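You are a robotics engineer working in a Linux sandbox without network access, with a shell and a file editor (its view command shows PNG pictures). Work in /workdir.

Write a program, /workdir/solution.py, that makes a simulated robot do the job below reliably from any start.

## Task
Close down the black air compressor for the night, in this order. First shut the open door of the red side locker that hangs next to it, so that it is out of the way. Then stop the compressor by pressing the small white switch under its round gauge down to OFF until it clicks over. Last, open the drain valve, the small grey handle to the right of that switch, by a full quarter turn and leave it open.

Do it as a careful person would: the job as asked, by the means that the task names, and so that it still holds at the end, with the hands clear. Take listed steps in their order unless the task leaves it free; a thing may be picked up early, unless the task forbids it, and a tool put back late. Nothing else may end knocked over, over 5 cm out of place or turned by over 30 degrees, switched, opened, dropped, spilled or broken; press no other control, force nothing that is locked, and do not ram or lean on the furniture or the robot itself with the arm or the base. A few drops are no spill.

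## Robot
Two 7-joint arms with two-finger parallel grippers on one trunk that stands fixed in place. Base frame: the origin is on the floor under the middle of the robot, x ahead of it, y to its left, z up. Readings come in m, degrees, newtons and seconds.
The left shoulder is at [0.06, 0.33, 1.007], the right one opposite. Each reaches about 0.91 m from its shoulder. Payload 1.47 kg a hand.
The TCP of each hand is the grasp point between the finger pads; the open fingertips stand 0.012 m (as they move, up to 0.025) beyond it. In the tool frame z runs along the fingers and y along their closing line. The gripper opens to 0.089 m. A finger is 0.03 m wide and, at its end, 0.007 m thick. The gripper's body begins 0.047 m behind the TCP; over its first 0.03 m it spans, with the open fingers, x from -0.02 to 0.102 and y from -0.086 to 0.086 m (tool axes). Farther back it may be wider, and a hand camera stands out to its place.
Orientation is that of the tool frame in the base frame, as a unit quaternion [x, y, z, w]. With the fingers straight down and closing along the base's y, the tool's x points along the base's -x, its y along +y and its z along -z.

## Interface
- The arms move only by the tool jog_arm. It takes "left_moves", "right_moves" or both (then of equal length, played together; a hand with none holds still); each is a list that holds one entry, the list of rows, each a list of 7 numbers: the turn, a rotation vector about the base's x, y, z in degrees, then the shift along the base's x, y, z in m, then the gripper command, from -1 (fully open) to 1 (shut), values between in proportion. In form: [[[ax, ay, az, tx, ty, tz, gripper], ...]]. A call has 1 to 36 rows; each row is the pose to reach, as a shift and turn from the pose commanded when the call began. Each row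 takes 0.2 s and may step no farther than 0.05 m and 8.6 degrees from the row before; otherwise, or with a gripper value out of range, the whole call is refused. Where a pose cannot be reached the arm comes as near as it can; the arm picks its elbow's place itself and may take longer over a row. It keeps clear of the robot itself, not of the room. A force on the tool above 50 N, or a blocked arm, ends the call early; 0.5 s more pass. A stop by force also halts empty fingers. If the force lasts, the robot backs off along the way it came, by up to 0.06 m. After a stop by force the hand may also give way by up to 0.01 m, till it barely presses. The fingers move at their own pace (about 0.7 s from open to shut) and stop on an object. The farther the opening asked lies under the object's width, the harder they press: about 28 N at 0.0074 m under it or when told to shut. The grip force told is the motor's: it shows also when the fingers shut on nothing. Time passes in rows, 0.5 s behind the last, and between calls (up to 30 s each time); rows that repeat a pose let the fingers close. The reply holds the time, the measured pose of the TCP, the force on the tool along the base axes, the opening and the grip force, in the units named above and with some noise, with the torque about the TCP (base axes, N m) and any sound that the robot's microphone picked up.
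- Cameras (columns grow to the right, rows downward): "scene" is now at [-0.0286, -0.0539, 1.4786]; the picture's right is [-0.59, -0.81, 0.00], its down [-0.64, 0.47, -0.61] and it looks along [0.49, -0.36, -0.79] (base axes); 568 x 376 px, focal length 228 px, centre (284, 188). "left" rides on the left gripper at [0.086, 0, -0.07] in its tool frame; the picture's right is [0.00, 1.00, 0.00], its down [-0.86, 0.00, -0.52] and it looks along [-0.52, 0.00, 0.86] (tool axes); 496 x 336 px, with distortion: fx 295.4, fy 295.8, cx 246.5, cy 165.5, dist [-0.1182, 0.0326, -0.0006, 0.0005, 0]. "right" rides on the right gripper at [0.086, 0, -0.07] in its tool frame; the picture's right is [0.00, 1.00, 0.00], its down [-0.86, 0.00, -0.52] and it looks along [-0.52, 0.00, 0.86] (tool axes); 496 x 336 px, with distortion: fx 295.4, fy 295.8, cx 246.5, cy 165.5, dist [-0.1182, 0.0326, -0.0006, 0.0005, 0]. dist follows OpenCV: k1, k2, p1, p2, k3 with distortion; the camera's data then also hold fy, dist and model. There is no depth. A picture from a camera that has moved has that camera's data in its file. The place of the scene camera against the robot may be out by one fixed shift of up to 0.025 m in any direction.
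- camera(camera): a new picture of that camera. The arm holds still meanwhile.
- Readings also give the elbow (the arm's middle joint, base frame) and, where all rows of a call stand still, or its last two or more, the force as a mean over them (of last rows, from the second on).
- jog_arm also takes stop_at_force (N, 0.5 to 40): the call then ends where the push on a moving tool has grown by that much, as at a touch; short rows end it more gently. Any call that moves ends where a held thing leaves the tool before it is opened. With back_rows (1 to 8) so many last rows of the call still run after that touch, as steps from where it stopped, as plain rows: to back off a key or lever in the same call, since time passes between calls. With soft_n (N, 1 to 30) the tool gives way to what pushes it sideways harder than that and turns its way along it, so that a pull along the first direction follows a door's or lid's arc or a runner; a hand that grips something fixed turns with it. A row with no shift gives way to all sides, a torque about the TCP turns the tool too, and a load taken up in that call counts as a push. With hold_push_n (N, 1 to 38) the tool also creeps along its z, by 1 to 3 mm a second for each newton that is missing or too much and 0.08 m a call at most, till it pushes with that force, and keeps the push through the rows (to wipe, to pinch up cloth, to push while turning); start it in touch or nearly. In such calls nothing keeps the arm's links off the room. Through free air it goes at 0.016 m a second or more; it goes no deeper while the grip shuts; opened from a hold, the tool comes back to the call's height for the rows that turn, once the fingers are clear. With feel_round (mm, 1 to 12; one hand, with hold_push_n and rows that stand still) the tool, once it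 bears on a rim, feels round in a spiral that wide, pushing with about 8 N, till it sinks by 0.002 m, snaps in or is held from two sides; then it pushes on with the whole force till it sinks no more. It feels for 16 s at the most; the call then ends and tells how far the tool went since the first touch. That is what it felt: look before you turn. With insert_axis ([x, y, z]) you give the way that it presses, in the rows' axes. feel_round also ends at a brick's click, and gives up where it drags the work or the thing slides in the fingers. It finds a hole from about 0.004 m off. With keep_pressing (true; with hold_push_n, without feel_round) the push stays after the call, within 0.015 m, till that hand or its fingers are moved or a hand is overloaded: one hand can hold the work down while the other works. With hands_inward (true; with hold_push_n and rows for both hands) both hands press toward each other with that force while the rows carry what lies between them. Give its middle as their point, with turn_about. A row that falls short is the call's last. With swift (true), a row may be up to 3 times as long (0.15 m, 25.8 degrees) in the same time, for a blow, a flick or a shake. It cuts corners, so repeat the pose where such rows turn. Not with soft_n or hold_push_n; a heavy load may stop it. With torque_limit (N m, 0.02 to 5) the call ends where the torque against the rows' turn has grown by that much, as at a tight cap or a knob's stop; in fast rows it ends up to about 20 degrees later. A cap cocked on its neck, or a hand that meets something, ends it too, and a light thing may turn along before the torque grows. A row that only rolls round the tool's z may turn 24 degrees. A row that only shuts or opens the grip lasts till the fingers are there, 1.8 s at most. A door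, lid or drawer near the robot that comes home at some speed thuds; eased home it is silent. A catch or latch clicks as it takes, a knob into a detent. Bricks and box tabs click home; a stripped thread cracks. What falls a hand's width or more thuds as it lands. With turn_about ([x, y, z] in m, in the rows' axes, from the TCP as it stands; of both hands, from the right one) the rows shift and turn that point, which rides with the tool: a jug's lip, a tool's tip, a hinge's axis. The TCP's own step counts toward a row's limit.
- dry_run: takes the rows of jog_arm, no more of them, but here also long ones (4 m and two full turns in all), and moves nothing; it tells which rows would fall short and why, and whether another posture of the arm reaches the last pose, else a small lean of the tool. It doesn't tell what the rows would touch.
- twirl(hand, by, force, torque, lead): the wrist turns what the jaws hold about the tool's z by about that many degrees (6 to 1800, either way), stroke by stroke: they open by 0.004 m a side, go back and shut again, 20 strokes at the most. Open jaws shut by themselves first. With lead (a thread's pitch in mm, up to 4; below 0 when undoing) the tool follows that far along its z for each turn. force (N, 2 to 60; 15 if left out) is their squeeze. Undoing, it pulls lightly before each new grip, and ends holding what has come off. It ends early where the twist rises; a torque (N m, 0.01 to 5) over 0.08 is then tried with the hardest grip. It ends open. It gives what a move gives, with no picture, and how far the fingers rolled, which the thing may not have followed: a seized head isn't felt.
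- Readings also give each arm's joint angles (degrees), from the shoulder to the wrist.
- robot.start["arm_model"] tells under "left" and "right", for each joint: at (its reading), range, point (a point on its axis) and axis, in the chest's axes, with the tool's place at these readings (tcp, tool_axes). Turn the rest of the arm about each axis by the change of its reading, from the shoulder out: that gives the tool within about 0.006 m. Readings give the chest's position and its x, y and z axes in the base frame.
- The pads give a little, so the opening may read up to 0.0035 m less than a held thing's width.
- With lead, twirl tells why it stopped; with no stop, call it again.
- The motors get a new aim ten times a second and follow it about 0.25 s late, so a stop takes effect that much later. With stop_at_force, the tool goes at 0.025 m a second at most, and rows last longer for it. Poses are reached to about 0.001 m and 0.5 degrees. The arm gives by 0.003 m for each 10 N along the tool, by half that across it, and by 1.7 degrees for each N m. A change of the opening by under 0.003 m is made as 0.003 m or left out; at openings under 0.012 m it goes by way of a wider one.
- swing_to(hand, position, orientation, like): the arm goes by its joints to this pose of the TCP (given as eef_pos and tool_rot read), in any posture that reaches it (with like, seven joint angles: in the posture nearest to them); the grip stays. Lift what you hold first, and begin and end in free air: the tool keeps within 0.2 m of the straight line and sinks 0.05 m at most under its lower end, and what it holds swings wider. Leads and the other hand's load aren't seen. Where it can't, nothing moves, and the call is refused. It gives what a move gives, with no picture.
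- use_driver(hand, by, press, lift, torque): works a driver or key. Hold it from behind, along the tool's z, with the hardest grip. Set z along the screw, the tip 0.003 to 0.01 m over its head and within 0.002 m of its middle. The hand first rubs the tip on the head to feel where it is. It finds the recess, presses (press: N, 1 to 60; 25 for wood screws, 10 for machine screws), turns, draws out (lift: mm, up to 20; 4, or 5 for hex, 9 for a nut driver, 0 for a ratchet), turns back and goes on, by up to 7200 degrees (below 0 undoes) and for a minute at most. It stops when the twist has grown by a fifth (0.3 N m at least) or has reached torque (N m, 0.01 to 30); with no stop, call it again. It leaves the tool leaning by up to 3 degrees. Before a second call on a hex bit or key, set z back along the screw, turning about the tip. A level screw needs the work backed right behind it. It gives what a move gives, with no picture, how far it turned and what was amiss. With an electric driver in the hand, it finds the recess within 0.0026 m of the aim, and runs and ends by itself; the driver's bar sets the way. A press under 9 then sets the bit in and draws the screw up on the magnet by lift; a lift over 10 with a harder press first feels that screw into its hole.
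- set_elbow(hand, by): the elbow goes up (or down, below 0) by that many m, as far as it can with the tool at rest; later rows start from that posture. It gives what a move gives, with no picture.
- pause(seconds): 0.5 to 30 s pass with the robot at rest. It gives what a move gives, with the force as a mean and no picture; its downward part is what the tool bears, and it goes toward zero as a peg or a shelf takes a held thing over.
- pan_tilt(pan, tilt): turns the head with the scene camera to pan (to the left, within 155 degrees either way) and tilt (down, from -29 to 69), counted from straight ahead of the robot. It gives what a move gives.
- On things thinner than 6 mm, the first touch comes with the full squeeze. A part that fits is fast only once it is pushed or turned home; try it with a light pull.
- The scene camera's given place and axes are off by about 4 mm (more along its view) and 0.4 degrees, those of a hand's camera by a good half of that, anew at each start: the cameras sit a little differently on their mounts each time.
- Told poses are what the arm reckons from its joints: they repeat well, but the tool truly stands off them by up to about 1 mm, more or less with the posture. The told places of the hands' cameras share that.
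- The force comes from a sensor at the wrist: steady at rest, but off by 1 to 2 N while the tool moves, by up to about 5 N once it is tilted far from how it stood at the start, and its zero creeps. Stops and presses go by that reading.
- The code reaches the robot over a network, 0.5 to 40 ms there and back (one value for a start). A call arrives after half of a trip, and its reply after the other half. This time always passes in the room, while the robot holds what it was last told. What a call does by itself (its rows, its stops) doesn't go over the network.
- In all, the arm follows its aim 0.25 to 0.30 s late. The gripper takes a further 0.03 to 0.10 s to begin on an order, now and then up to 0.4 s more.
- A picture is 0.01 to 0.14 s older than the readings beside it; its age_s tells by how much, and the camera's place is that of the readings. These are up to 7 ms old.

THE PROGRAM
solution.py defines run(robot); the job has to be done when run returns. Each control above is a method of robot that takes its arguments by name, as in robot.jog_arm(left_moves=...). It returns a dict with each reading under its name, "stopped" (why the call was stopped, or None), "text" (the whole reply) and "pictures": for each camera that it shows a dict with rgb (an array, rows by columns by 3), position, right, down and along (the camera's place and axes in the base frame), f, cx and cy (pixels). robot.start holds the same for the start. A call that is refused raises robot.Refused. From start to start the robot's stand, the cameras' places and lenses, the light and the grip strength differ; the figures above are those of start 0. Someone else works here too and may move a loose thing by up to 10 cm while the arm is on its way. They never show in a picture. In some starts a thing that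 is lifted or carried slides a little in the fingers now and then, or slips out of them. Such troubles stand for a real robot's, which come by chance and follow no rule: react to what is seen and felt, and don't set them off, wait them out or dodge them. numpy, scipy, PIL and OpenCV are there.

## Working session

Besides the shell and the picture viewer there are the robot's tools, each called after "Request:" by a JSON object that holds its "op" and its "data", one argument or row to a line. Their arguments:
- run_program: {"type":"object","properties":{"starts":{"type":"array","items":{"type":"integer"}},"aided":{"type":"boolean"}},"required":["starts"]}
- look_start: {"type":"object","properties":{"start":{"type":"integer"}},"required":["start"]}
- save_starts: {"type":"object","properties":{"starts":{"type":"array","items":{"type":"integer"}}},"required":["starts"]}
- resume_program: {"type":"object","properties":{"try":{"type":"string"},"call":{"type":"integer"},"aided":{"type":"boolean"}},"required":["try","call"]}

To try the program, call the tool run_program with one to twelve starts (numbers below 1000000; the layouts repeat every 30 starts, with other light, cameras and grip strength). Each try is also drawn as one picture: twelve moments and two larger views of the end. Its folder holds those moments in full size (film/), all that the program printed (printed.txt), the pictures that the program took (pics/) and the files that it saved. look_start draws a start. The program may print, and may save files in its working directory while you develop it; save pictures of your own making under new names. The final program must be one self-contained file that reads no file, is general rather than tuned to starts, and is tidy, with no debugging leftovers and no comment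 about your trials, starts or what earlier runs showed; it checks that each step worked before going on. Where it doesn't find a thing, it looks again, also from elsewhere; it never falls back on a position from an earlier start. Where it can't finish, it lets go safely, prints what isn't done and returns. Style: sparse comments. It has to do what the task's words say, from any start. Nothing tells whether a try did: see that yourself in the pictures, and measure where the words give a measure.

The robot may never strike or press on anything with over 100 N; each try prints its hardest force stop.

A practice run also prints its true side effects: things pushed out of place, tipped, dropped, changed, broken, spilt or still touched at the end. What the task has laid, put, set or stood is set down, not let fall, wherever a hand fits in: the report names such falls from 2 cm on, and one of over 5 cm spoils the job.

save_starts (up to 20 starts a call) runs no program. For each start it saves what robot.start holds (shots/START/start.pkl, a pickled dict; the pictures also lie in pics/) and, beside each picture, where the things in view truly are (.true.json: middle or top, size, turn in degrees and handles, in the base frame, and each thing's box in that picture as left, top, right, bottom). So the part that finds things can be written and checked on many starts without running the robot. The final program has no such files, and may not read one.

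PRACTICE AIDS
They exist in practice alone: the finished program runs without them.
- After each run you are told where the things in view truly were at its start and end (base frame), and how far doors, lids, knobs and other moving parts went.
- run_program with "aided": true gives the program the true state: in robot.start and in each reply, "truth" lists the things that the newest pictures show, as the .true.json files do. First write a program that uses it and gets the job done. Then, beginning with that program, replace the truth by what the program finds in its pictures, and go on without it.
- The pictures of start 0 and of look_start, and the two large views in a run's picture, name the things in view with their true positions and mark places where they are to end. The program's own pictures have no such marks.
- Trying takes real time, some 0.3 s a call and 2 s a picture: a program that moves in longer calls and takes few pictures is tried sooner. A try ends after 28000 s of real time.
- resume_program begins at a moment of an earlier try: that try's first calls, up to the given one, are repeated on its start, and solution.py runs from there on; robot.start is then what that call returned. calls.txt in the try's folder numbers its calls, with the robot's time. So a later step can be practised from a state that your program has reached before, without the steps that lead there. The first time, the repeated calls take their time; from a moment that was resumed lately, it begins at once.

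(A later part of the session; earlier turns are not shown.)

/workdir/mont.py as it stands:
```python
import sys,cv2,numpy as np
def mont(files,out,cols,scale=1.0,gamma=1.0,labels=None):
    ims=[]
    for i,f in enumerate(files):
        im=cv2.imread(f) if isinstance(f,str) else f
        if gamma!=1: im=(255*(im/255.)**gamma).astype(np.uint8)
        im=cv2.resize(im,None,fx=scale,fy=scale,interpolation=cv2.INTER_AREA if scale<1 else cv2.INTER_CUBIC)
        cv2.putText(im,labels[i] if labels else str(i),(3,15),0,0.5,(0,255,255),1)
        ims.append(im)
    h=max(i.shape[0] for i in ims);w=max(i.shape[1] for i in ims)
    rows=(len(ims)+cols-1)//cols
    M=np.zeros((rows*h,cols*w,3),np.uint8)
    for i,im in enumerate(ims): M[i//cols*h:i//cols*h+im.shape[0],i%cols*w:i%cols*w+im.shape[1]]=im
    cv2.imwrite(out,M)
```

View /tmp/m0.png

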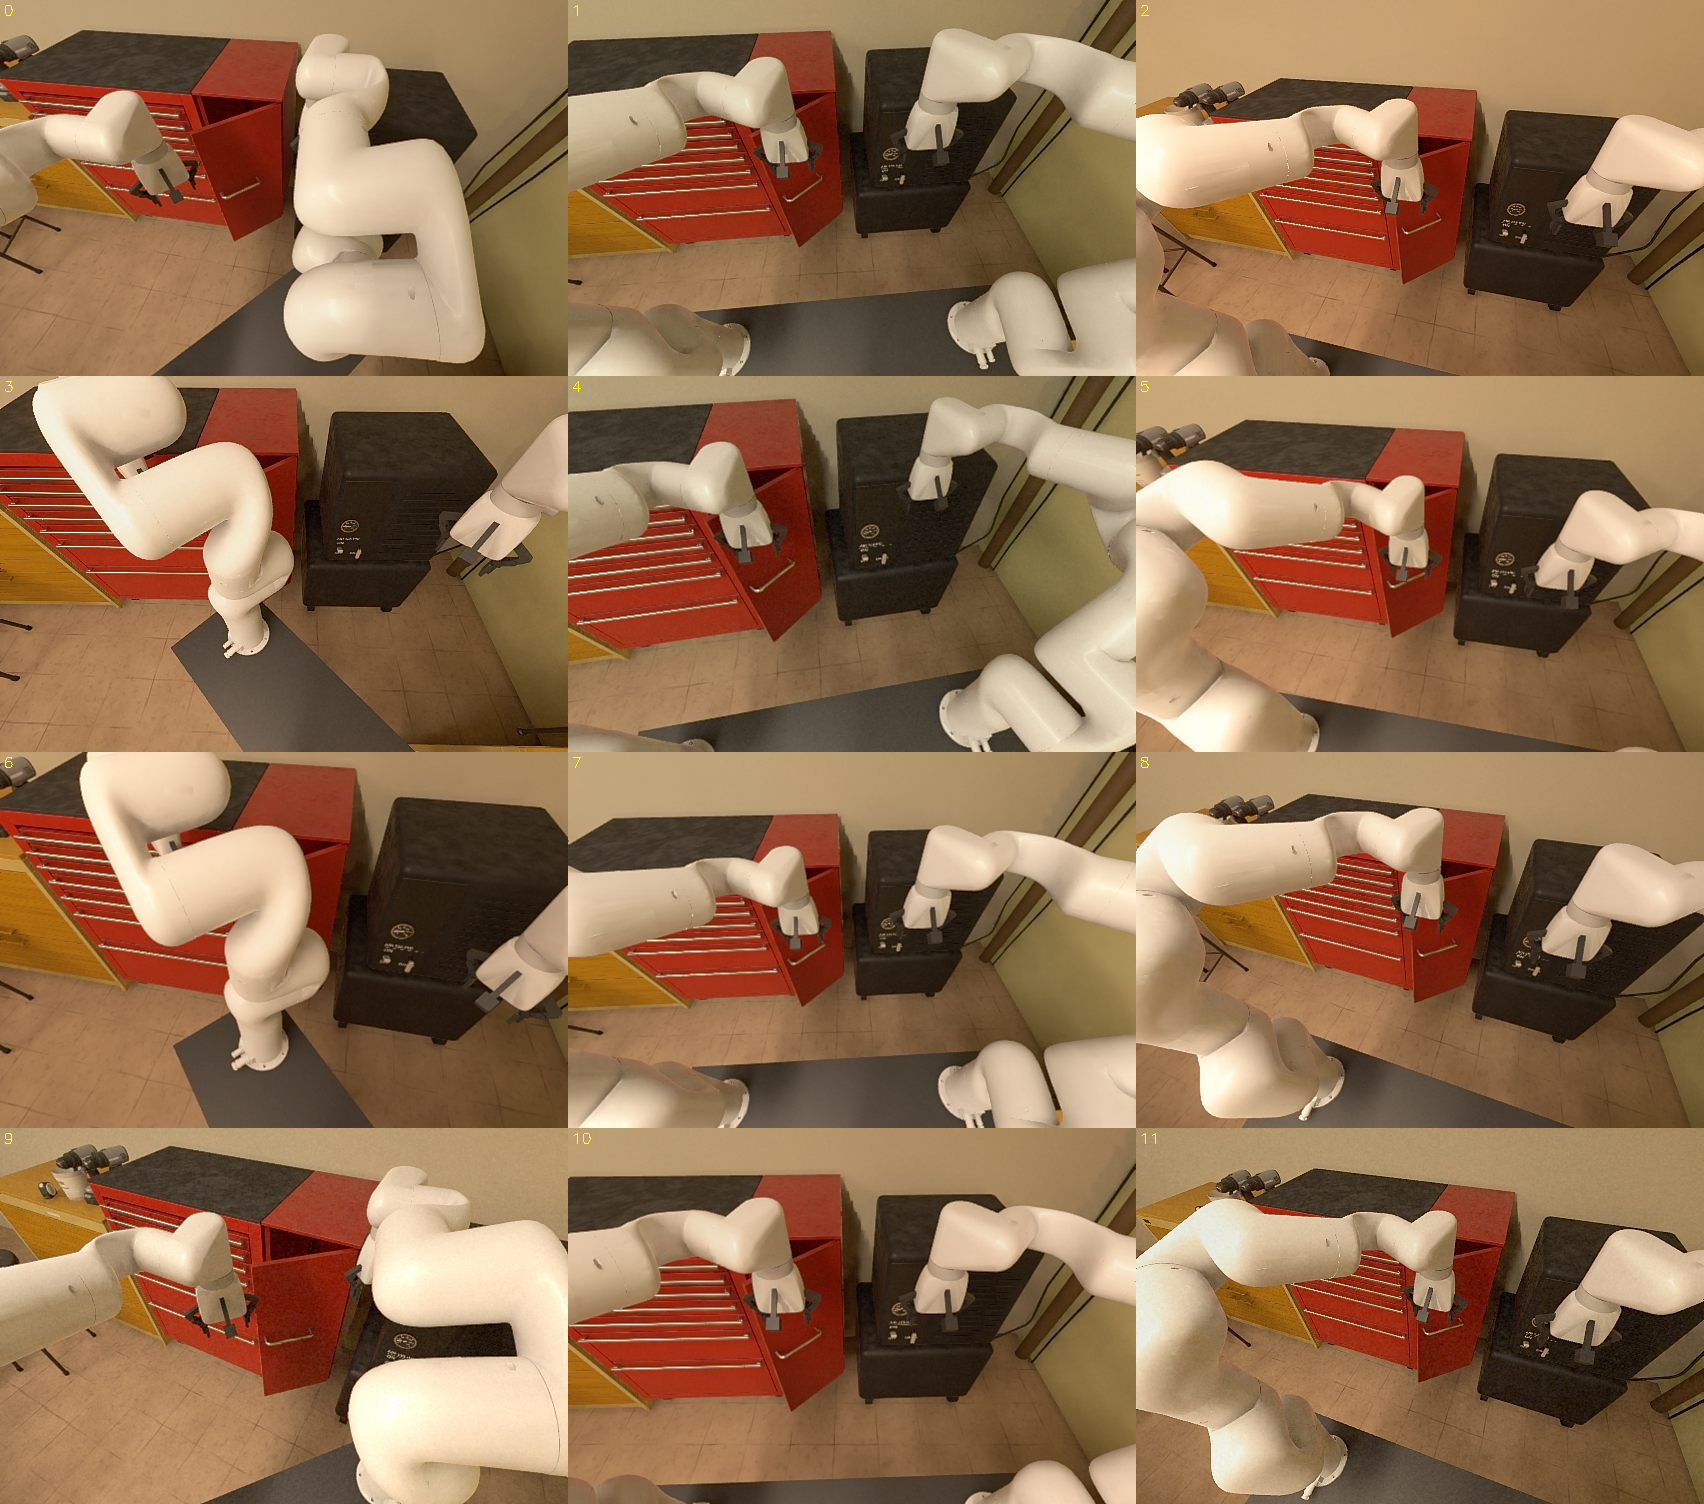

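View /tmp/m1.png

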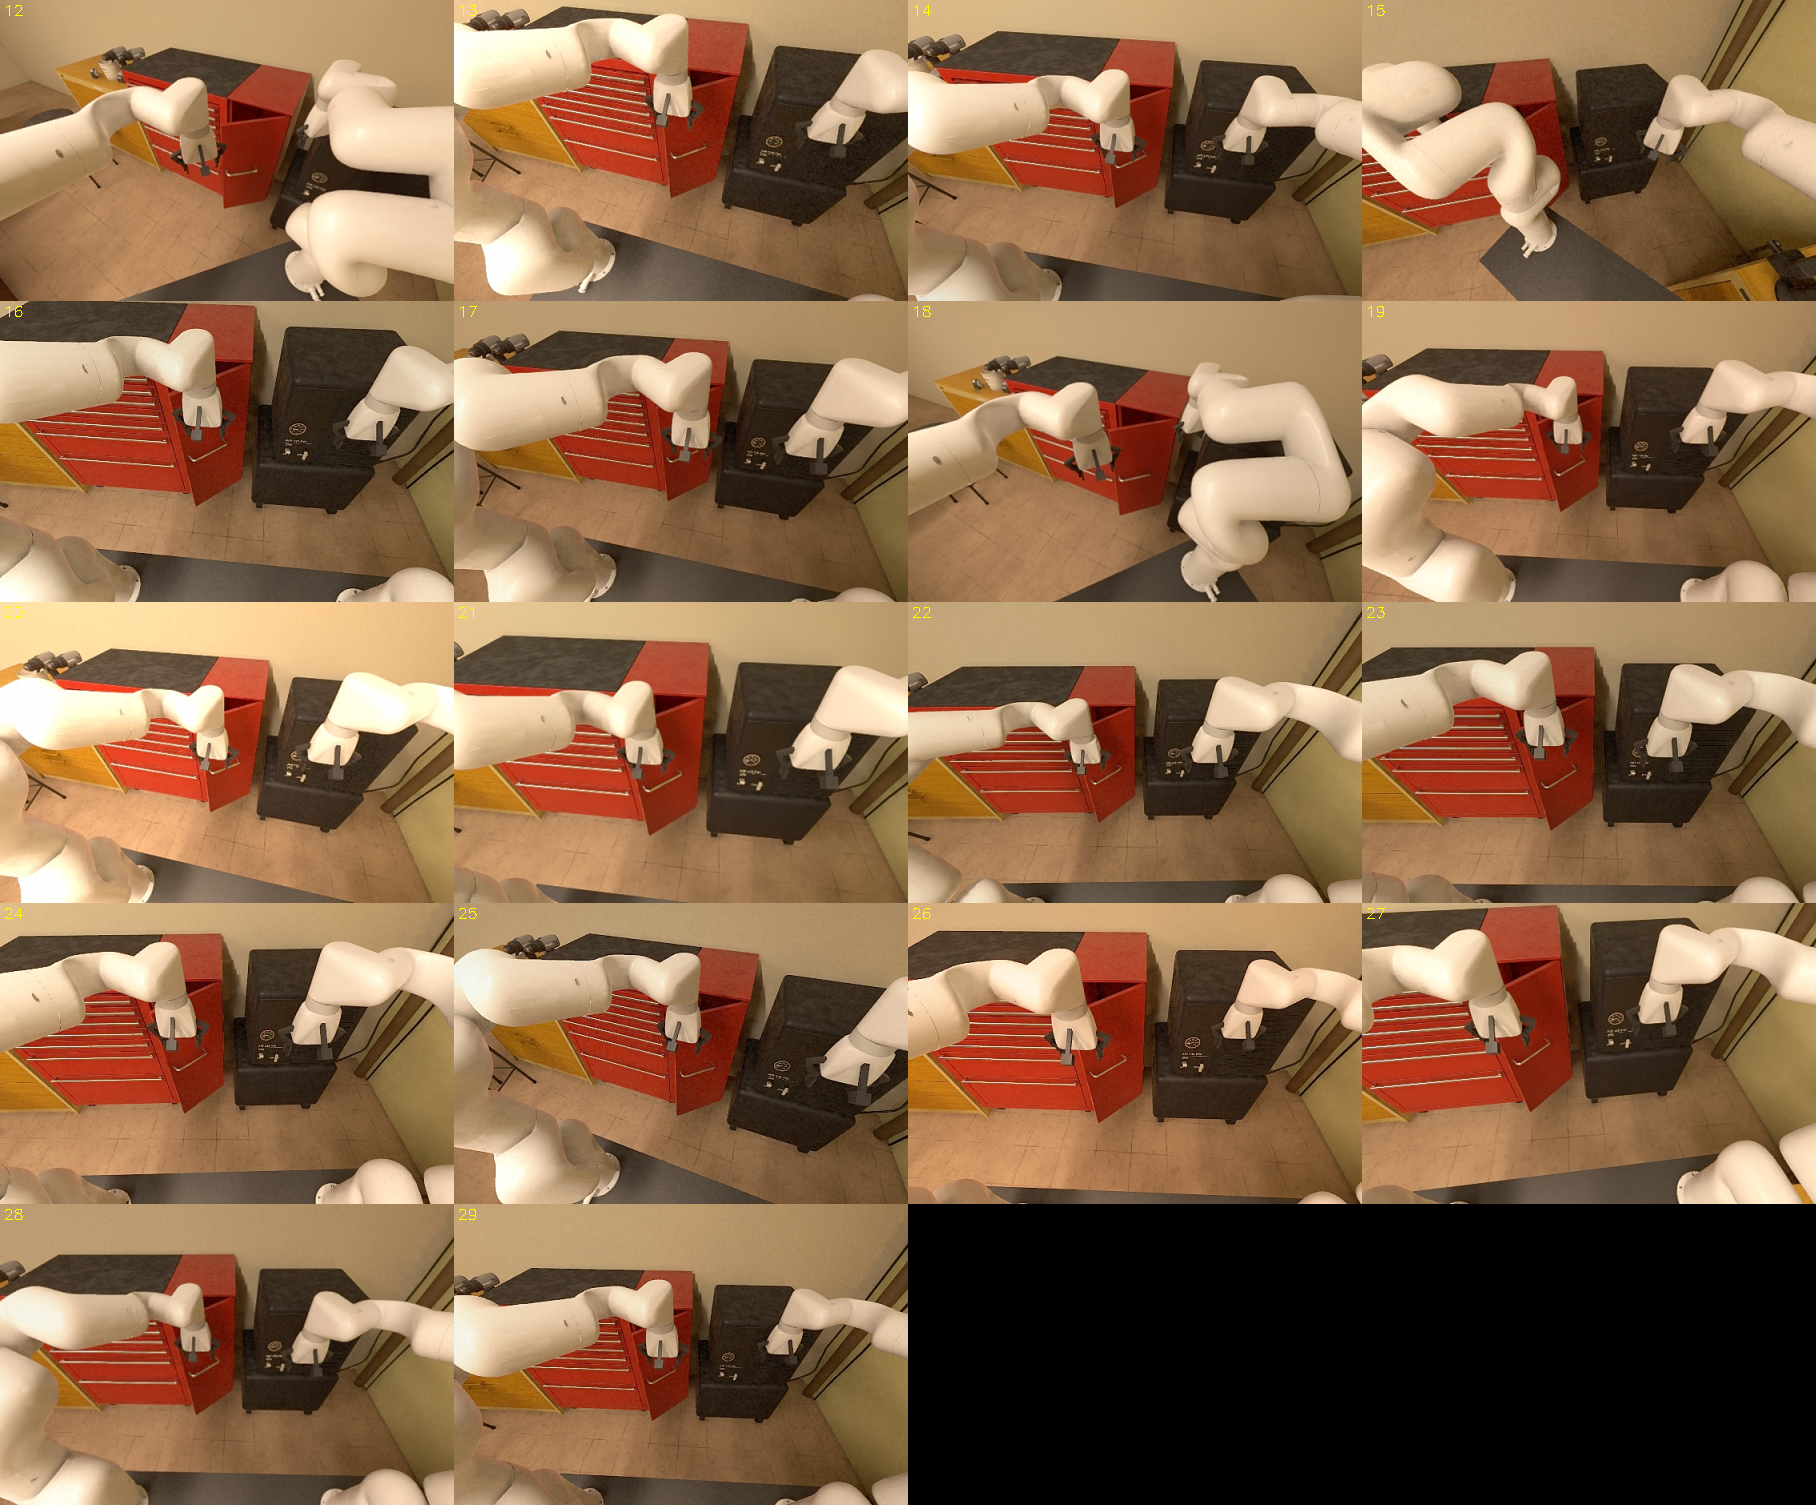

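```bash
cd /workdir; python3 -c "
from mont import *
mont([f'shots/{s}/pics/000_{c}.png' for s in [1,2,3,4,9,20] for c in ['left','right']],'/tmp/m0.png',4,1,0.7,[f'{s}{c}' for s in [1,2,3,4,9,20] for c in ['left','right']])
"; cat shots/3/pics/000_left.true.json; echo; cat shots/1/pics/000_right.true.json; grep -h joint shots/*/../../runs/*/* 2>/dev/null | head; python3 -c "
import pickle
for s in range(40):
    d=pickle.load(open(f'shots/{s}/start.pkl','rb'))
    print(s,d['left_joint angles'],d['right_joint angles'],d['left_elbow'],d['right_elbow'])
"; python3 -c "import cv2,scipy,numpy;print(cv2.__version__,scipy.__version__,numpy.__version__)"
```

```text
{"time_s": 0.0, "things": [{"name": "side locker door", "centre": [0.319, 0.562, 0.7], "handles": [[0.266, 0.524, 0.765]], "moves": "turns", "axis": [0.0, 0.0, 1.0], "pivot": [0.472, 0.54, 0.334], "now": 40.0, "shut_open": [0.0, 100.0], "box": [-7, 72, 193, 347]}, {"name": "compressor switch", "centre": [0.596, 0.377, 0.653], "handles": [[0.59, 0.371, 0.656]], "moves": "turns", "axis": [-0.71, 0.71, 0.0], "pivot": [0.607, 0.388, 0.645], "now": 25.0, "shut_open": [-25.0, 25.0]}, {"name": "drain valve", "centre": [0.649, 0.317, 0.65], "handles": [[0.643, 0.311, 0.63]], "moves": "turns", "axis": [-0.71, -0.71, 0.0], "pivot": [0.654, 0.322, 0.66], "now": -0.0, "shut_open": [0.0, 90.0]}, {"name": "top tool chest drawer", "centre": [0.08, 1.142, 0.975], "handles": [[-0.044, 1.017, 0.999]], "moves": "slides", "axis": [-0.71, -0.71, 0.0], "now": 0.0, "shut_open": [0.0, 0.302], "box": [311, 173, 509, 347]}, {"name": "second tool chest drawer", "centre": [0.08, 1.141, 0.919], "handles": [[-0.044, 1.017, 0.942]], "moves": "slides", "axis": [-0.71, -0.71, 0.0], "now": 0.0, "shut_open": [0.0, 0.302], "box": [301, 100, 508, 287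]}]}
{"time_s": 0.0, "things": [{"name": "side locker door", "centre": [0.623, 0.121, 0.7], "handles": [[0.559, 0.132, 0.765]], "moves": "turns", "axis": [0.0, 0.0, 1.0], "pivot": [0.716, -0.002, 0.334], "now": 40.0, "shut_open": [0.0, 100.0], "box": [314, 74, 508, 347]}, {"name": "compressor switch", "centre": [0.688, -0.205, 0.653], "handles": [[0.679, -0.205, 0.656]], "moves": "turns", "axis": [0.0, 1.0, 0.0], "pivot": [0.704, -0.205, 0.645], "now": 25.0, "shut_open": [-25.0, 25.0], "box": [245, 191, 255, 203]}, {"name": "drain valve", "centre": [0.683, -0.285, 0.65], "handles": [[0.675, -0.285, 0.63]], "moves": "turns", "axis": [-1.0, 0.0, 0.0], "pivot": [0.69, -0.285, 0.66], "now": -0.0, "shut_open": [0.0, 90.0], "box": [205, 180, 215, 207]}, {"name": "pressure needle", "centre": [0.697, -0.21, 0.787], "moves": "turns", "axis": [1.0, 0.0, 0.0], "pivot": [0.697, -0.22, 0.79], "now": -106.8, "shut_open": [-135.0, 135.0], "box": [237, 248, 256, 253]}]}0 [27.5, 16.0, 18.7, 93.8, -5.3, 71.1, -132.7] [-58.3, -49.6, 24.6, 138.2, 18.5, 88.7, 137.8] [0.166, 0.2561, 1.275] [-0.0222, -0.155, 1.2331]
1 [40.6, -8.2, -12.0, 118.1, -1.8, 70.0, -150.7] [79.6, -33.5, -46.1, 121.0, -23.6, 84.2, -138.7] [0.0741, 0.332, 1.3042] [0.0729, -0.466, 1.2712]
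2 [40.0, -12.8, -13.5, 117.3, -3.0, 75.0, -152.3] [87.6, -45.7, -55.5, 120.6, -36.1, 89.6, -137.5] [0.056, 0.349, 1.304] [0.095, -0.5209, 1.2331]
3 [-82.3, -15.4, -5.6, 118.1, -1.5, 77.2, 92.6] [33.5, 11.7, 9.1, 87.5, -1.9, 81.0, -137.3] [0.0509, 0.304, 1.303] [0.1471, -0.2619, 1.2831]
4 [19.8, 0.7, 4.3, 115.5, -0.1, 63.9, -155.9] [109.5, -41.2, -88.0, 101.4, -41.7, 82.6, -151.5] [0.111, 0.3069, 1.2988] [0.174, -0.493, 1.2292]
5 [15.3, 2.0, 12.8, 116.6, -0.5, 61.5, -151.6] [78.1, -30.8, -59.7, 129.6, -28.1, 69.7, -147.2] [0.116, 0.303, 1.2981] [0.078, -0.4641, 1.2719]
6 [-80.1, -15.4, -7.5, 117.6, -2.1, 77.8, 93.1] [41.9, 18.5, 4.1, 94.1, -1.4, 67.4, -133.7] [0.0478, 0.304, 1.3031] [0.164, -0.2319, 1.2682]
7 [27.5, -4.7, 2.0, 119.0, 0.1, 65.7, -150.5] [78.2, -36.4, -46.2, 125.4, -25.4, 82.2, -138.3] [0.0842, 0.3148, 1.303] [0.0669, -0.4792, 1.2641]
8 [40.3, -12.4, -13.4, 114.4, -2.9, 77.7, -152.1] [82.4, -29.6, -48.9, 121.0, -22.2, 80.2, -138.5] [0.058, 0.3481, 1.3039] [0.0841, -0.449, 1.2788]
9 [40.9, 17.1, 4.7, 91.5, -1.5, 71.5, -134.2] [-68.3, -32.6, 40.1, 126.1, 20.6, 80.8, 143.7] [0.1601, 0.2377, 1.272] [0.046, -0.2022, 1.2751]
10 [53.0, -9.0, -23.5, 116.9, -3.8, 71.5, -149.1] [96.1, -43.2, -61.4, 122.6, -37.3, 83.3, -132.0] [0.0781, 0.3409, 1.304] [0.1252, -0.506, 1.2379]
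11 [40.1, -10.3, -12.7, 120.1, -2.4, 70.0, -151.6] [81.1, -28.7, -48.6, 122.3, -21.6, 78.4, -139.2] [0.066, 0.34, 1.3039] [0.0819, -0.4449, 1.2809]
12 [40.3, 4.7, 9.4, 96.1, -0.8, 79.3, -130.2] [-65.5, -29.7, 32.3, 124.5, 15.5, 81.6, 141.1] [0.1119, 0.2751, 1.2948] [0.041, -0.2211, 1.2841]
13 [39.9, -14.1, -13.8, 116.4, -3.4, 77.4, -152.9] [73.7, -17.4, -59.2, 118.6, -15.8, 71.3, -159.1] [0.051, 0.354, 1.3039] [0.0859, -0.402, 1.2948]
14 [39.8, -10.9, -13.1, 123.1, -2.8, 67.5, -152.2] [8.1, -0.6, 3.5, 116.4, 0.0, 64.2, -168.4] [0.0639, 0.342, 1.3041] [0.109, -0.3199, 1.2999]
15 [-86.6, -15.2, -2.0, 121.3, -0.5, 73.9, 91.7] [40.4, 16.8, 5.3, 87.3, -1.6, 76.0, -134.2] [0.0571, 0.3041, 1.3039] [0.1591, -0.239, 1.272]
16 [40.6, -6.9, -11.6, 118.9, -1.5, 67.9, -150.3] [75.9, -35.7, -62.3, 127.9, -32.7, 73.4, -150.8] [0.079, 0.328, 1.3039] [0.0681, -0.4878, 1.259]
17 [41.5, -13.4, -3.2, 116.1, -0.8, 77.3, -141.3] [77.0, -37.3, -44.4, 123.4, -25.2, 85.7, -138.7] [0.049, 0.3441, 1.3039] [0.0621, -0.4819, 1.2631]
18 [41.2, 7.7, 10.8, 92.5, -1.4, 80.0, -127.8] [-72.1, -22.2, 43.3, 119.3, 15.5, 77.7, 145.6] [0.121, 0.2629, 1.2901] [0.071, -0.2469, 1.293]
19 [13.3, 5.3, 12.1, 111.9, -1.3, 62.9, -154.2] [65.2, -27.9, -49.6, 121.3, -21.4, 78.5, -156.5] [0.1339, 0.301, 1.2941] [0.0511, -0.444, 1.2821]
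20 [39.6, -9.9, -12.9, 124.1, -2.4, 65.7, -152.0] [81.4, -30.3, -47.4, 119.4, -22.0, 82.7, -138.9] [0.0679, 0.339, 1.3041] [0.0801, -0.4519, 1.278]
21 [35.4, -5.4, -12.3, 123.7, -1.3, 61.7, -156.3] [87.9, -48.7, -54.6, 123.3, -37.7, 90.1, -135.1] [0.0859, 0.3259, 1.304] [0.0949, -0.5311, 1.2231]
22 [117.0, -29.7, -87.0, 116.7, -32.2, 68.5, -136.6] [78.0, -35.6, -45.3, 123.1, -24.7, 84.1, -138.5] [0.1721, 0.4332, 1.263] [0.067, -0.4749, 1.267]
23 [53.8, -10.4, -24.3, 113.7, -4.4, 75.9, -149.1] [80.5, -30.3, -48.5, 124.0, -22.7, 78.1, -138.8] [0.0738, 0.347, 1.3039] [0.079, -0.4531, 1.2771]
24 [41.1, -7.4, -11.7, 112.0, -1.6, 75.3, -149.9] [75.6, -39.1, -43.3, 124.5, -25.8, 86.4, -138.9] [0.0771, 0.3289, 1.3041] [0.0561, -0.489, 1.2581]
25 [39.5, -15.3, -14.4, 120.8, -3.9, 74.1, -153.4] [74.9, -40.0, -42.8, 125.1, -26.1, 87.1, -139.0] [0.047, 0.3579, 1.3031] [0.053, -0.493, 1.256]
26 [39.5, -15.7, -14.4, 121.0, -4.0, 74.2, -153.5] [114.5, -42.6, -91.9, 105.2, -43.9, 77.6, -146.3] [0.045, 0.3591, 1.3029] [0.1901, -0.4901, 1.2209]
27 [39.8, -12.4, -13.4, 120.6, -3.0, 71.5, -152.4] [94.0, -42.9, -65.2, 121.9, -38.6, 81.8, -137.0] [0.058, 0.3481, 1.3039] [0.1199, -0.51, 1.2371]
28 [11.9, 5.4, 11.4, 112.0, -1.2, 62.7, -156.2] [81.0, -26.4, -61.4, 128.5, -25.1, 67.0, -147.3] [0.1348, 0.303, 1.2941] [0.0879, -0.4438, 1.281]
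29 [30.8, -4.3, 0.0, 109.5, 0.0, 74.8, -149.2] [99.9, -31.5, -86.4, 109.6, -32.8, 75.3, -156.5] [0.0858, 0.3141, 1.303] [0.137, -0.4689, 1.2581]
30 [26.7, 9.8, 14.0, 102.7, -2.7, 67.8, -138.6] [-66.2, -24.2, 33.5, 120.8, 13.3, 80.1, 142.5] [0.144, 0.2739, 1.287] [0.0539, -0.2453, 1.2919]
31 [61.7, -14.6, -32.0, 114.3, -7.7, 78.3, -147.7] [78.2, -35.7, -45.8, 124.2, -25.1, 83.1, -138.4] [0.0701, 0.3698, 1.3019] [0.0682, -0.476, 1.2661]
32 [106.4, -31.8, -77.0, 117.1, -32.3, 73.6, -138.4] [107.1, -37.8, -88.6, 111.6, -39.6, 73.8, -148.1] [0.1501, 0.4541, 1.2621] [0.162, -0.4849, 1.239]
33 [-86.0, -15.3, -2.4, 117.4, -0.8, 78.0, 91.7] [35.3, 14.1, 8.0, 98.2, -2.1, 67.9, -136.1] [0.056, 0.303, 1.303] [0.1548, -0.2539, 1.2788]
34 [62.6, -17.8, -33.4, 116.5, -9.9, 78.7, -147.5] [75.9, -39.5, -44.7, 127.1, -26.7, 83.9, -138.3] [0.064, 0.3859, 1.2991] [0.0571, -0.492, 1.2569]
35 [116.7, -29.1, -86.8, 116.3, -31.4, 68.7, -137.1] [73.9, -42.2, -42.4, 126.4, -27.0, 87.7, -139.0] [0.1702, 0.431, 1.265] [0.047, -0.5011, 1.25]
36 [-88.6, -12.8, -0.2, 131.0, -0.1, 61.8, 91.2] [38.5, 13.8, 5.0, 93.0, -1.3, 73.3, -136.3] [0.06, 0.3158, 1.3038] [0.1509, -0.251, 1.2791]
37 [40.9, -9.7, -12.9, 118.3, -2.3, 71.1, -151.2] [85.8, -25.8, -71.0, 123.5, -26.3, 67.8, -152.7] [0.0689, 0.338, 1.304] [0.1009, -0.446, 1.278]
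38 [39.5, -15.7, -14.2, 119.2, -4.1, 76.1, -153.5] [99.4, -34.4, -69.0, 122.1, -33.3, 74.5, -135.6] [0.0448, 0.3591, 1.303] [0.1329, -0.4699, 1.2589]
39 [43.1, 18.4, 2.6, 93.8, -0.9, 67.9, -134.1] [-70.4, -27.4, 42.6, 122.0, 18.5, 79.5, 145.3] [0.162, 0.2311, 1.269] [0.06, -0.2231, 1.2849]
4.12.0 1.16.1 2.3.5
```

View /tmp/m0.png

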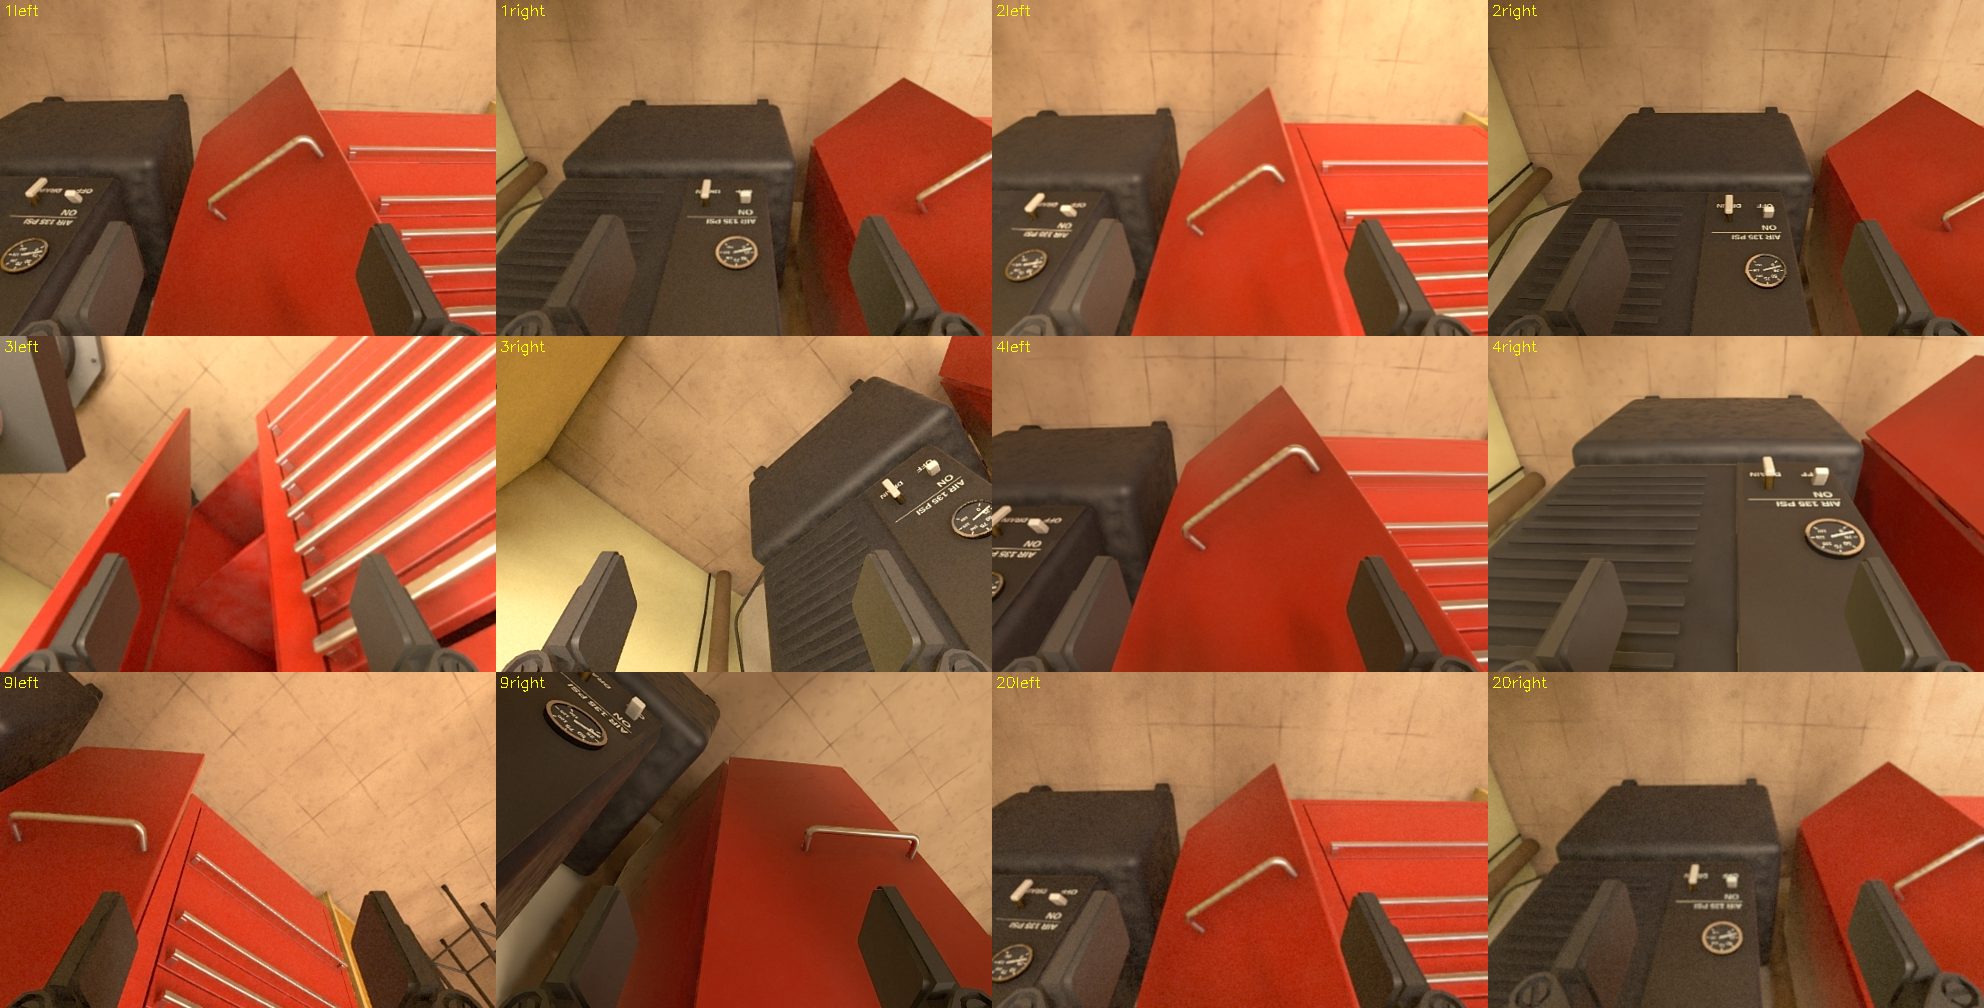

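```bash
cd /workdir; cat > solution.py <<'E'
import numpy as np, pickle
def run(robot):
    out=[]
    r=robot.swing_to(hand='left',position=[0.2,0.55,1.15],orientation=[0,1,0,0]); print(r['text'])
    r=robot.swing_to(hand='right',position=[0.2,-0.55,1.15],orientation=[0,1,0,0]); print(r['text'])
    for pan,tilt in [(0,45),(0,69),(0,20),(60,40),(-60,40),(120,40),(-120,40),(90,69)]:
        r=robot.pan_tilt(pan=pan,tilt=tilt); print(r['text'], list(r['pictures']))
        if 'scene' not in r['pictures']: r=robot.camera(camera='scene'); print(r['text'])
    r=robot.dry_run(right_moves=[[[0,0,0,0.1,0,0,1],[0,0,0,0.9,0,0,1]]]); print(r)
    r=robot.jog_arm(right_moves=[[[0,0,0,0.02,0,0,1],[0,0,0,0.04,0,0,1]]]); print({k:v for k,v in r.items() if k!='pictures'},list(r['pictures']))
    print(dir(robot))
E
```

```text
(no output)
```

Request:
{"op": "run_program", "data": {
  "starts": [1],
  "aided": true
}}

```text
start 1: the program ran to its end; ended at 30 s after 20 calls; force stops 0; side effects: none; picture: runs/004_start1/film.png
truly, at the start (base frame, m): side locker door middle [0.623, 0.121, 0.7], turned to 40.0 degrees (shut 0.0, open 100.0); compressor switch middle [0.688, -0.205, 0.653], turned to 25.0 degrees (shut -25.0, open 25.0); drain valve middle [0.683, -0.285, 0.65], turned to -0.0 degrees (shut 0.0, open 90.0); pressure needle middle [0.697, -0.21, 0.787], turned to -106.8 degrees (shut -135.0, open 135.0)
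truly, at the end (base frame, m): side locker door middle [0.623, 0.121, 0.7], turned to 40.0 degrees (shut 0.0, open 100.0); compressor switch middle [0.688, -0.205, 0.653], turned to 25.0 degrees (shut -25.0, open 25.0); drain valve middle [0.683, -0.285, 0.65], turned to -0.0 degrees (shut 0.0, open 90.0)
truly, parts that move: side locker door turns from 0 (shut) to 100 (open) degrees: 40 at the start, 40 to 40 on the way, 40 at the end; compressor switch turns from -25 (shut) to 25 (open) degrees: 25 at the start, 25 to 25 on the way, 25 at the end; drain valve turns from 0 (shut) to 90 (open) degrees: -0 at the start, -0 to -0 on the way, -0 at the end; pressure needle turns from -135 (shut) to 135 (open) degrees: -106.8 at the start, -106.8 to -90.1 on the way, -90.1 at the end; vice handle turns from 0 (shut) to 7200 (open) degrees: 1800 at the start, 1800 to 1800 on the way, 1800 at the end; vice jaw slides from 0 (shut) to 80 (open) mm: 20 at the start, 20 to 20 on the way, 20 at the end
401, -0.5495, 1.15]\nright_tool_rot: [0.0, 1.0, 0.001, -0.001]\nright_force: [-0.2, 0.0, 0.0]\nright_ft_torque: [0.0, -0.04, -0.01]\nright_gripper_width: 0.0\nright_grasp_force: 22.8\nright_joint angles: [-135.7, -59.8, 36.7, 113.6, 34.9, 115.8, 81.7]\nright_elbow: [0.2481, -0.1901, 1.1909]\nright joints allow a turn about the tool's z of: [120.0, -360.0]\nchest position: [0.0001, 0.0, 1.0071]\nchest axes: [[1.0, 0.0, 0.0001], [0.0, 1.0, -0.0001], [-0.0001, 0.0001, 1.0]]\nhead pan, tilt: [89.9, 68.7]", 'time': 30.2, 'left_eef_pos': [0.2, 0.55, 1.1499], 'left_tool_rot': [-0.002, 1.0, 0.001, 0.001], 'left_force': [-0.2, 0.1, 0.0], 'left_ft_torque': [-0.01, -0.02, 0.01], 'left_gripper_width': 0.0888, 'left_grasp_force': 0.0, 'left_joint angles': [-134.4, -58.8, 32.9, 117.0, 30.6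, 113.8, 77.7], 'left_elbow': [0.24, 0.187, 1.1972], 'right_eef_pos': [0.2401, -0.5495, 1.15], 'right_tool_rot': [0.0, 1.0, 0.001, -0.001], 'right_force': [-0.2, 0.0, 0.0], 'right_ft_torque': [0.0, -0.04, -0.01], 'right_gripper_width': 0.0, 'right_grasp_force': 22.8, 'right_joint angles': [-135.7, -59.8, 36.7, 113.6, 34.9, 115.8, 81.7], 'right_elbow': [0.2481, -0.1901, 1.1909], "right joints allow a turn about the tool's z of": [120.0, -360.0], 'chest position': [0.0001, 0.0, 1.0071], 'chest axes': [[1.0, 0.0, 0.0001], [0.0, 1.0, -0.0001], [-0.0001, 0.0001, 1.0]], 'head pan, tilt': [89.9, 68.7], 'truth': [{'name': 'side locker door', 'centre': [0.623, 0.121, 0.7], 'handles': [[0.559, 0.132, 0.765]], 'moves': 'turns', 'axis': [0.0, 0.0, 1.0], 'pivot': [0.716, -0.002, 0.334], 'now': 40.0, 'shut_open': [0.0, 100.0]}, {'name': 'compressor switch', 'centre': [0.688, -0.205, 0.653], 'handles': [[0.679, -0.205, 0.656]], 'moves': 'turns', 'axis': [0.0, 1.0, 0.0], 'pivot': [0.704, -0.205, 0.645], 'now': 25.0, 'shut_open': [-25.0, 25.0]}, {'name': 'drain valve', 'centre': [0.683, -0.285, 0.65], 'handles': [[0.675, -0.285, 0.63]], 'moves': 'turns', 'axis': [-1.0, 0.0, 0.0], 'pivot': [0.69, -0.285, 0.66], 'now': -0.0, 'shut_open': [0.0, 90.0]}]} []
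['Refused', '__class__', '__delattr__', '__dict__', '__dir__', '__doc__', '__eq__', '__firstlineno__', '__format__', '__ge__', '__getattr__', '__getattribute__', '__getstate__', '__gt__', '__hash__', '__init__', '__init_subclass__', '__le__', '__lt__', '__module__', '__ne__', '__new__', '__reduce__', '__reduce_ex__', '__repr__', '__setattr__', '__sizeof__', '__static_attributes__', '__str__', '__subclasshook__', '__weakref__', '_answer', '_n', 'start']
```

```bash
cd /workdir; ls -R runs/004_start1; cat runs/004_start1/calls.txt; head -c 5000 runs/004_start1/printed.txt; grep -n "dry\|row" runs/004_start1/printed.txt | cut -c1-1500; python3 -c "
from mont import *
import glob
mont(sorted(glob.glob('runs/004_start1/pics/*scene.png')),'/tmp/m0.png',3,1,0.7)"
```

```text
runs/004_start1:
calls.txt
film
film.png
pics
printed.txt
solution.py

runs/004_start1/film:
00_0s.png
01_5s.png
02_11s.png
03_11s.png
04_13s.png
05_14s.png
06_16s.png
07_18s.png
08_21s.png
09_25s.png
10_29s.png
11_30s.png

runs/004_start1/pics:
000_left.json
000_left.png
000_right.json
000_right.png
000_scene.json
000_scene.png
006_scene.json
006_scene.png
008_scene.json
008_scene.png
010_scene.json
010_scene.png
012_scene.json
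012_scene.png
014_scene.json
014_scene.png
016_scene.json
016_scene.png
018_scene.json
018_scene.png
020_scene.json
020_scene.png
1 5.2 s swing_to
2 10.2 s swing_to
3 11.2 s pan_tilt
4 11.2 s camera
5 12.6 s pan_tilt
6 12.6 s camera
7 14.2 s pan_tilt
8 14.2 s camera
9 15.9 s pan_tilt
10 15.9 s camera
11 18.3 s pan_tilt
12 18.3 s camera
13 21.4 s pan_tilt
14 21.4 s camera
15 25.2 s pan_tilt
16 25.2 s camera
17 28.7 s pan_tilt
18 28.7 s camera
19 28.7 s dry_run
20 30.2 s jog_arm
time: 5.2
left_eef_pos: [0.2001, 0.5498, 1.1499]
left_tool_rot: [-0.003, 1.0, 0.001, 0.0]
left_force: [0.0, 0.0, 0.2]
left_ft_torque: [0.01, -0.01, 0.0]
left_gripper_width: 0.0888
left_grasp_force: 0.0
left_joint angles: [-134.5, -58.8, 32.9, 116.9, 30.6, 113.8, 77.8]
left_elbow: [0.2401, 0.187, 1.1962]
right_eef_pos: [0.4126, -0.2101, 1.0603]
right_tool_rot: [0.0, 1.0, 0.0, 0.0]
right_force: [0.1, -0.2, -0.2]
right_ft_torque: [0.03, 0.02, 0.01]
right_gripper_width: 0.0888
right_grasp_force: 0.1
right_joint angles: [79.6, -33.5, -46.1, 121.1, -23.6, 84.2, -138.7]
right_elbow: [0.0729, -0.466, 1.2712]
chest position: [0.0002, -0.0001, 1.0071]
chest axes: [[1.0, 0.0, 0.0], [0.0, 1.0, 0.0], [0.0, 0.0, 1.0]]
head pan, tilt: [-4.9, 52.1]
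time: 10.2
left_eef_pos: [0.2001, 0.5499, 1.1499]
left_tool_rot: [-0.002, 1.0, 0.001, 0.001]
left_force: [0.0, 0.1, 0.0]
left_ft_torque: [-0.01, -0.01, -0.01]
left_gripper_width: 0.0888
left_grasp_force: 0.1
left_joint angles: [-134.4, -58.8, 32.9, 117.0, 30.6, 113.8, 77.7]
left_elbow: [0.24, 0.187, 1.1972]
right_eef_pos: [0.1997, -0.5497, 1.1502]
right_tool_rot: [-0.002, 1.0, 0.001, 0.001]
right_force: [0.2, 0.2, 0.3]
right_ft_torque: [-0.04, 0.02, 0.0]
right_gripper_width: 0.0888
right_grasp_force: 0.0
right_joint angles: [-135.5, -59.2, 33.0, 116.7, 30.9, 114.5, 76.6]
right_elbow: [0.2439, -0.1901, 1.195]
chest position: [0.0002, -0.0001, 1.0071]
chest axes: [[1.0, 0.0, 0.0], [0.0, 1.0, 0.0], [0.0, 0.0, 1.0]]
head pan, tilt: [-4.9, 52.1]
time: 11.2
left_eef_pos: [0.2001, 0.5499, 1.1499]
left_tool_rot: [-0.002, 1.0, 0.001, 0.001]
left_force: [0.0, 0.1, 0.0]
left_ft_torque: [-0.02, 0.0, 0.0]
left_gripper_width: 0.0888
left_grasp_force: 0.0
left_joint angles: [-134.4, -58.8, 32.9, 117.0, 30.6, 113.8, 77.7]
left_elbow: [0.24, 0.187, 1.1972]
right_eef_pos: [0.1996, -0.5496, 1.15]
right_tool_rot: [-0.003, 1.0, 0.001, 0.001]
right_force: [0.1, 0.4, 0.2]
right_ft_torque: [-0.06, 0.01, -0.01]
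right_gripper_width: 0.0888
right_grasp_force: 0.0
right_joint angles: [-135.5, -59.2, 33.0, 116.8, 30.9, 114.4, 76.5]
right_elbow: [0.2431, -0.1899, 1.1952]
chest position: [0.0002, -0.0001, 1.0071]
chest axes: [[1.0, 0.0, 0.0], [0.0, 1.0, 0.0], [0.0, 0.0, 1.0]]
head pan, tilt: [-0.1, 45.1] []
taken
time: 12.6
left_eef_pos: [0.2001, 0.5499, 1.1499]
left_tool_rot: [-0.002, 1.0, 0.001, 0.001]
left_force: [0.1, 0.1, -0.1]
left_ft_torque: [-0.02, 0.01, -0.01]
left_gripper_width: 0.0888
left_grasp_force: 0.1
left_joint angles: [-134.4, -58.8, 32.9, 117.0, 30.6, 113.8, 77.7]
left_elbow: [0.24, 0.187, 1.1972]
right_eef_pos: [0.1996, -0.5496, 1.15]
right_tool_rot: [-0.003, 1.0, 0.001, 0.001]
right_force: [0.1, 0.3, 0.1]
right_ft_torque: [-0.05, 0.01, 0.0]
right_gripper_width: 0.0888
right_grasp_force: 0.0
right_joint angles: [-135.5, -59.2, 33.0, 116.8, 30.9, 114.4, 76.5]
right_elbow: [0.2431, -0.1899, 1.1952]
chest position: [0.0002, -0.0001, 1.0071]
chest axes: [[1.0, 0.0, 0.0], [0.0, 1.0, 0.0], [0.0, 0.0, 1.0]]
head pan, tilt: [-0.1, 68.7] []
taken
time: 14.2
left_eef_pos: [0.2001, 0.5499, 1.1499]
left_tool_rot: [-0.002, 1.0, 0.001, 0.001]
left_force: [0.0, -0.2, 0.0]
left_ft_torque: [0.03, 0.0, 0.0]
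left_gripper_width: 0.0888
left_grasp_force: 0.0
left_joint angles: [-134.4, -58.8, 32.9, 117.0, 30.6, 113.8, 77.7]
left_elbow: [0.24, 0.187, 1.1972]
right_eef_pos: [0.1996, -0.5496, 1.15]
right_tool_rot: [-0.003, 1.0, 0.001, 0.001]
right_force: [-0.2, 0.2, -0.1]
right_ft_torque: [-0.03, -0.04, 0.0]
right_gripper_width: 0.0888
right_grasp_force: 0.1
right_joint angles: [-135.5, -59.2, 33.0, 116.8, 30.9, 114.4, 76.5]
right_elbow: [0.2431, -0.1899, 1.1952]
chest position: [0.0002, -0.0001, 1.0071]
chest axes: [[1.0, 0.0, 0.0], [0.0, 1.0, 0.0], [0.0, 0.0, 1.0]]
head pan, tilt: [-0.1, 20.0] []
taken
time: 15.9
left_eef_pos: [0.2001, 0.5499, 1.1499]
left_tool_rot: [-0.002, 1.0, 0.001, 0.001]
left_force: [0.0, -0.1, -0.1]
left_ft_torque: [0.01, 0.0, -0.01]
left_gripper_width: 0.0888
left_grasp_force: 0.0
left_joint angles: [-134.4, -58.8, 32.9, 117.0, 30.6, 113.8, 77.7]
left_elbow: [0.24, 0.187, 1.1972]
right_eef_pos: [0.1996, -0.5496, 1.1501]
right_tool_rot: [-0.003, 1.0, 0.001, 0.001]
right_force: [-0.1, 0.3, -0.1]
right_ft_torque: [-0.04, -0.03, -0.01]
right_gripper_width: 0.0888
right_grasp_force: 0.0
right_joint angles: [-135.5, -59.2, 33.0, 116.8, 30.9, 114.4, 76.5]
right_elbow: [0.2431, -0.1899, 1.1952]
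chest position: [0.0002, -0.0001, 1.0071]
chest axes: [[1.0, 0.0, 0.0], [0.0, 1.0, 0.0], [0.0, 0.0, 1.0]]
head pan, tilt: [60.0, 39.9] []
taken
time: 18.3
left_eef_pos: [0.2, 0.5499, 1.1499]
left_tool_rot: [-0.002, 1.0, 0.001, 0.001]
left_force: [-0.1, 0.0, -0.1]
left_ft_torque: [0.0, -0.01, -0.01]
left_gripper_width: 0.0888
left_grasp_force: 0.1
left_joint angles: [-134.4, -58.8, 32.9, 117.0, 30.6, 113.8, 77.7]
left_elbow: [0.24, 0.187, 1.1972]
right_eef_pos: [0.1996, -0.5496, 1.15]
right_tool_rot: [-0.003, 1.0, 0.001, 0.001]
right_force: [0.3, 0.2, -0.1]
right_ft_torque: [-0.02, 0.03, -0.01]
right_grip209:{'stopped': None, 'text': 'right hand would fall short: row 2 (row 2: joint 1 at its end (1 is at the shoulder); short by 0.499 m and 0.0 degrees; no clear posture reaches the last pose from here)', 'right hand would fall short': 'row 2 (row 2: joint 1 at its end (1 is at the shoulder); short by 0.499 m and 0.0 degrees; no clear posture reaches the last pose from here)', 'truth': [{'name': 'side locker door', 'centre': [0.623, 0.121, 0.7], 'handles': [[0.559, 0.132, 0.765]], 'moves': 'turns', 'axis': [0.0, 0.0, 1.0], 'pivot': [0.716, -0.002, 0.334], 'now': 40.0, 'shut_open': [0.0, 100.0]}, {'name': 'compressor switch', 'centre': [0.688, -0.205, 0.653], 'handles': [[0.679, -0.205, 0.656]], 'moves': 'turns', 'axis': [0.0, 1.0, 0.0], 'pivot': [0.704, -0.205, 0.645], 'now': 25.0, 'shut_open': [-25.0, 25.0]}, {'name': 'drain valve', 'centre': [0.683, -0.285, 0.65], 'handles': [[0.675, -0.285, 0.63]], 'moves': 'turns', 'axis': [-1.0, 0.0, 0.0], 'pivot': [0.69, -0.285, 0.66], 'now': -0.0, 'shut_open': [0.0, 90.0]}], 'pictures': {}}
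```

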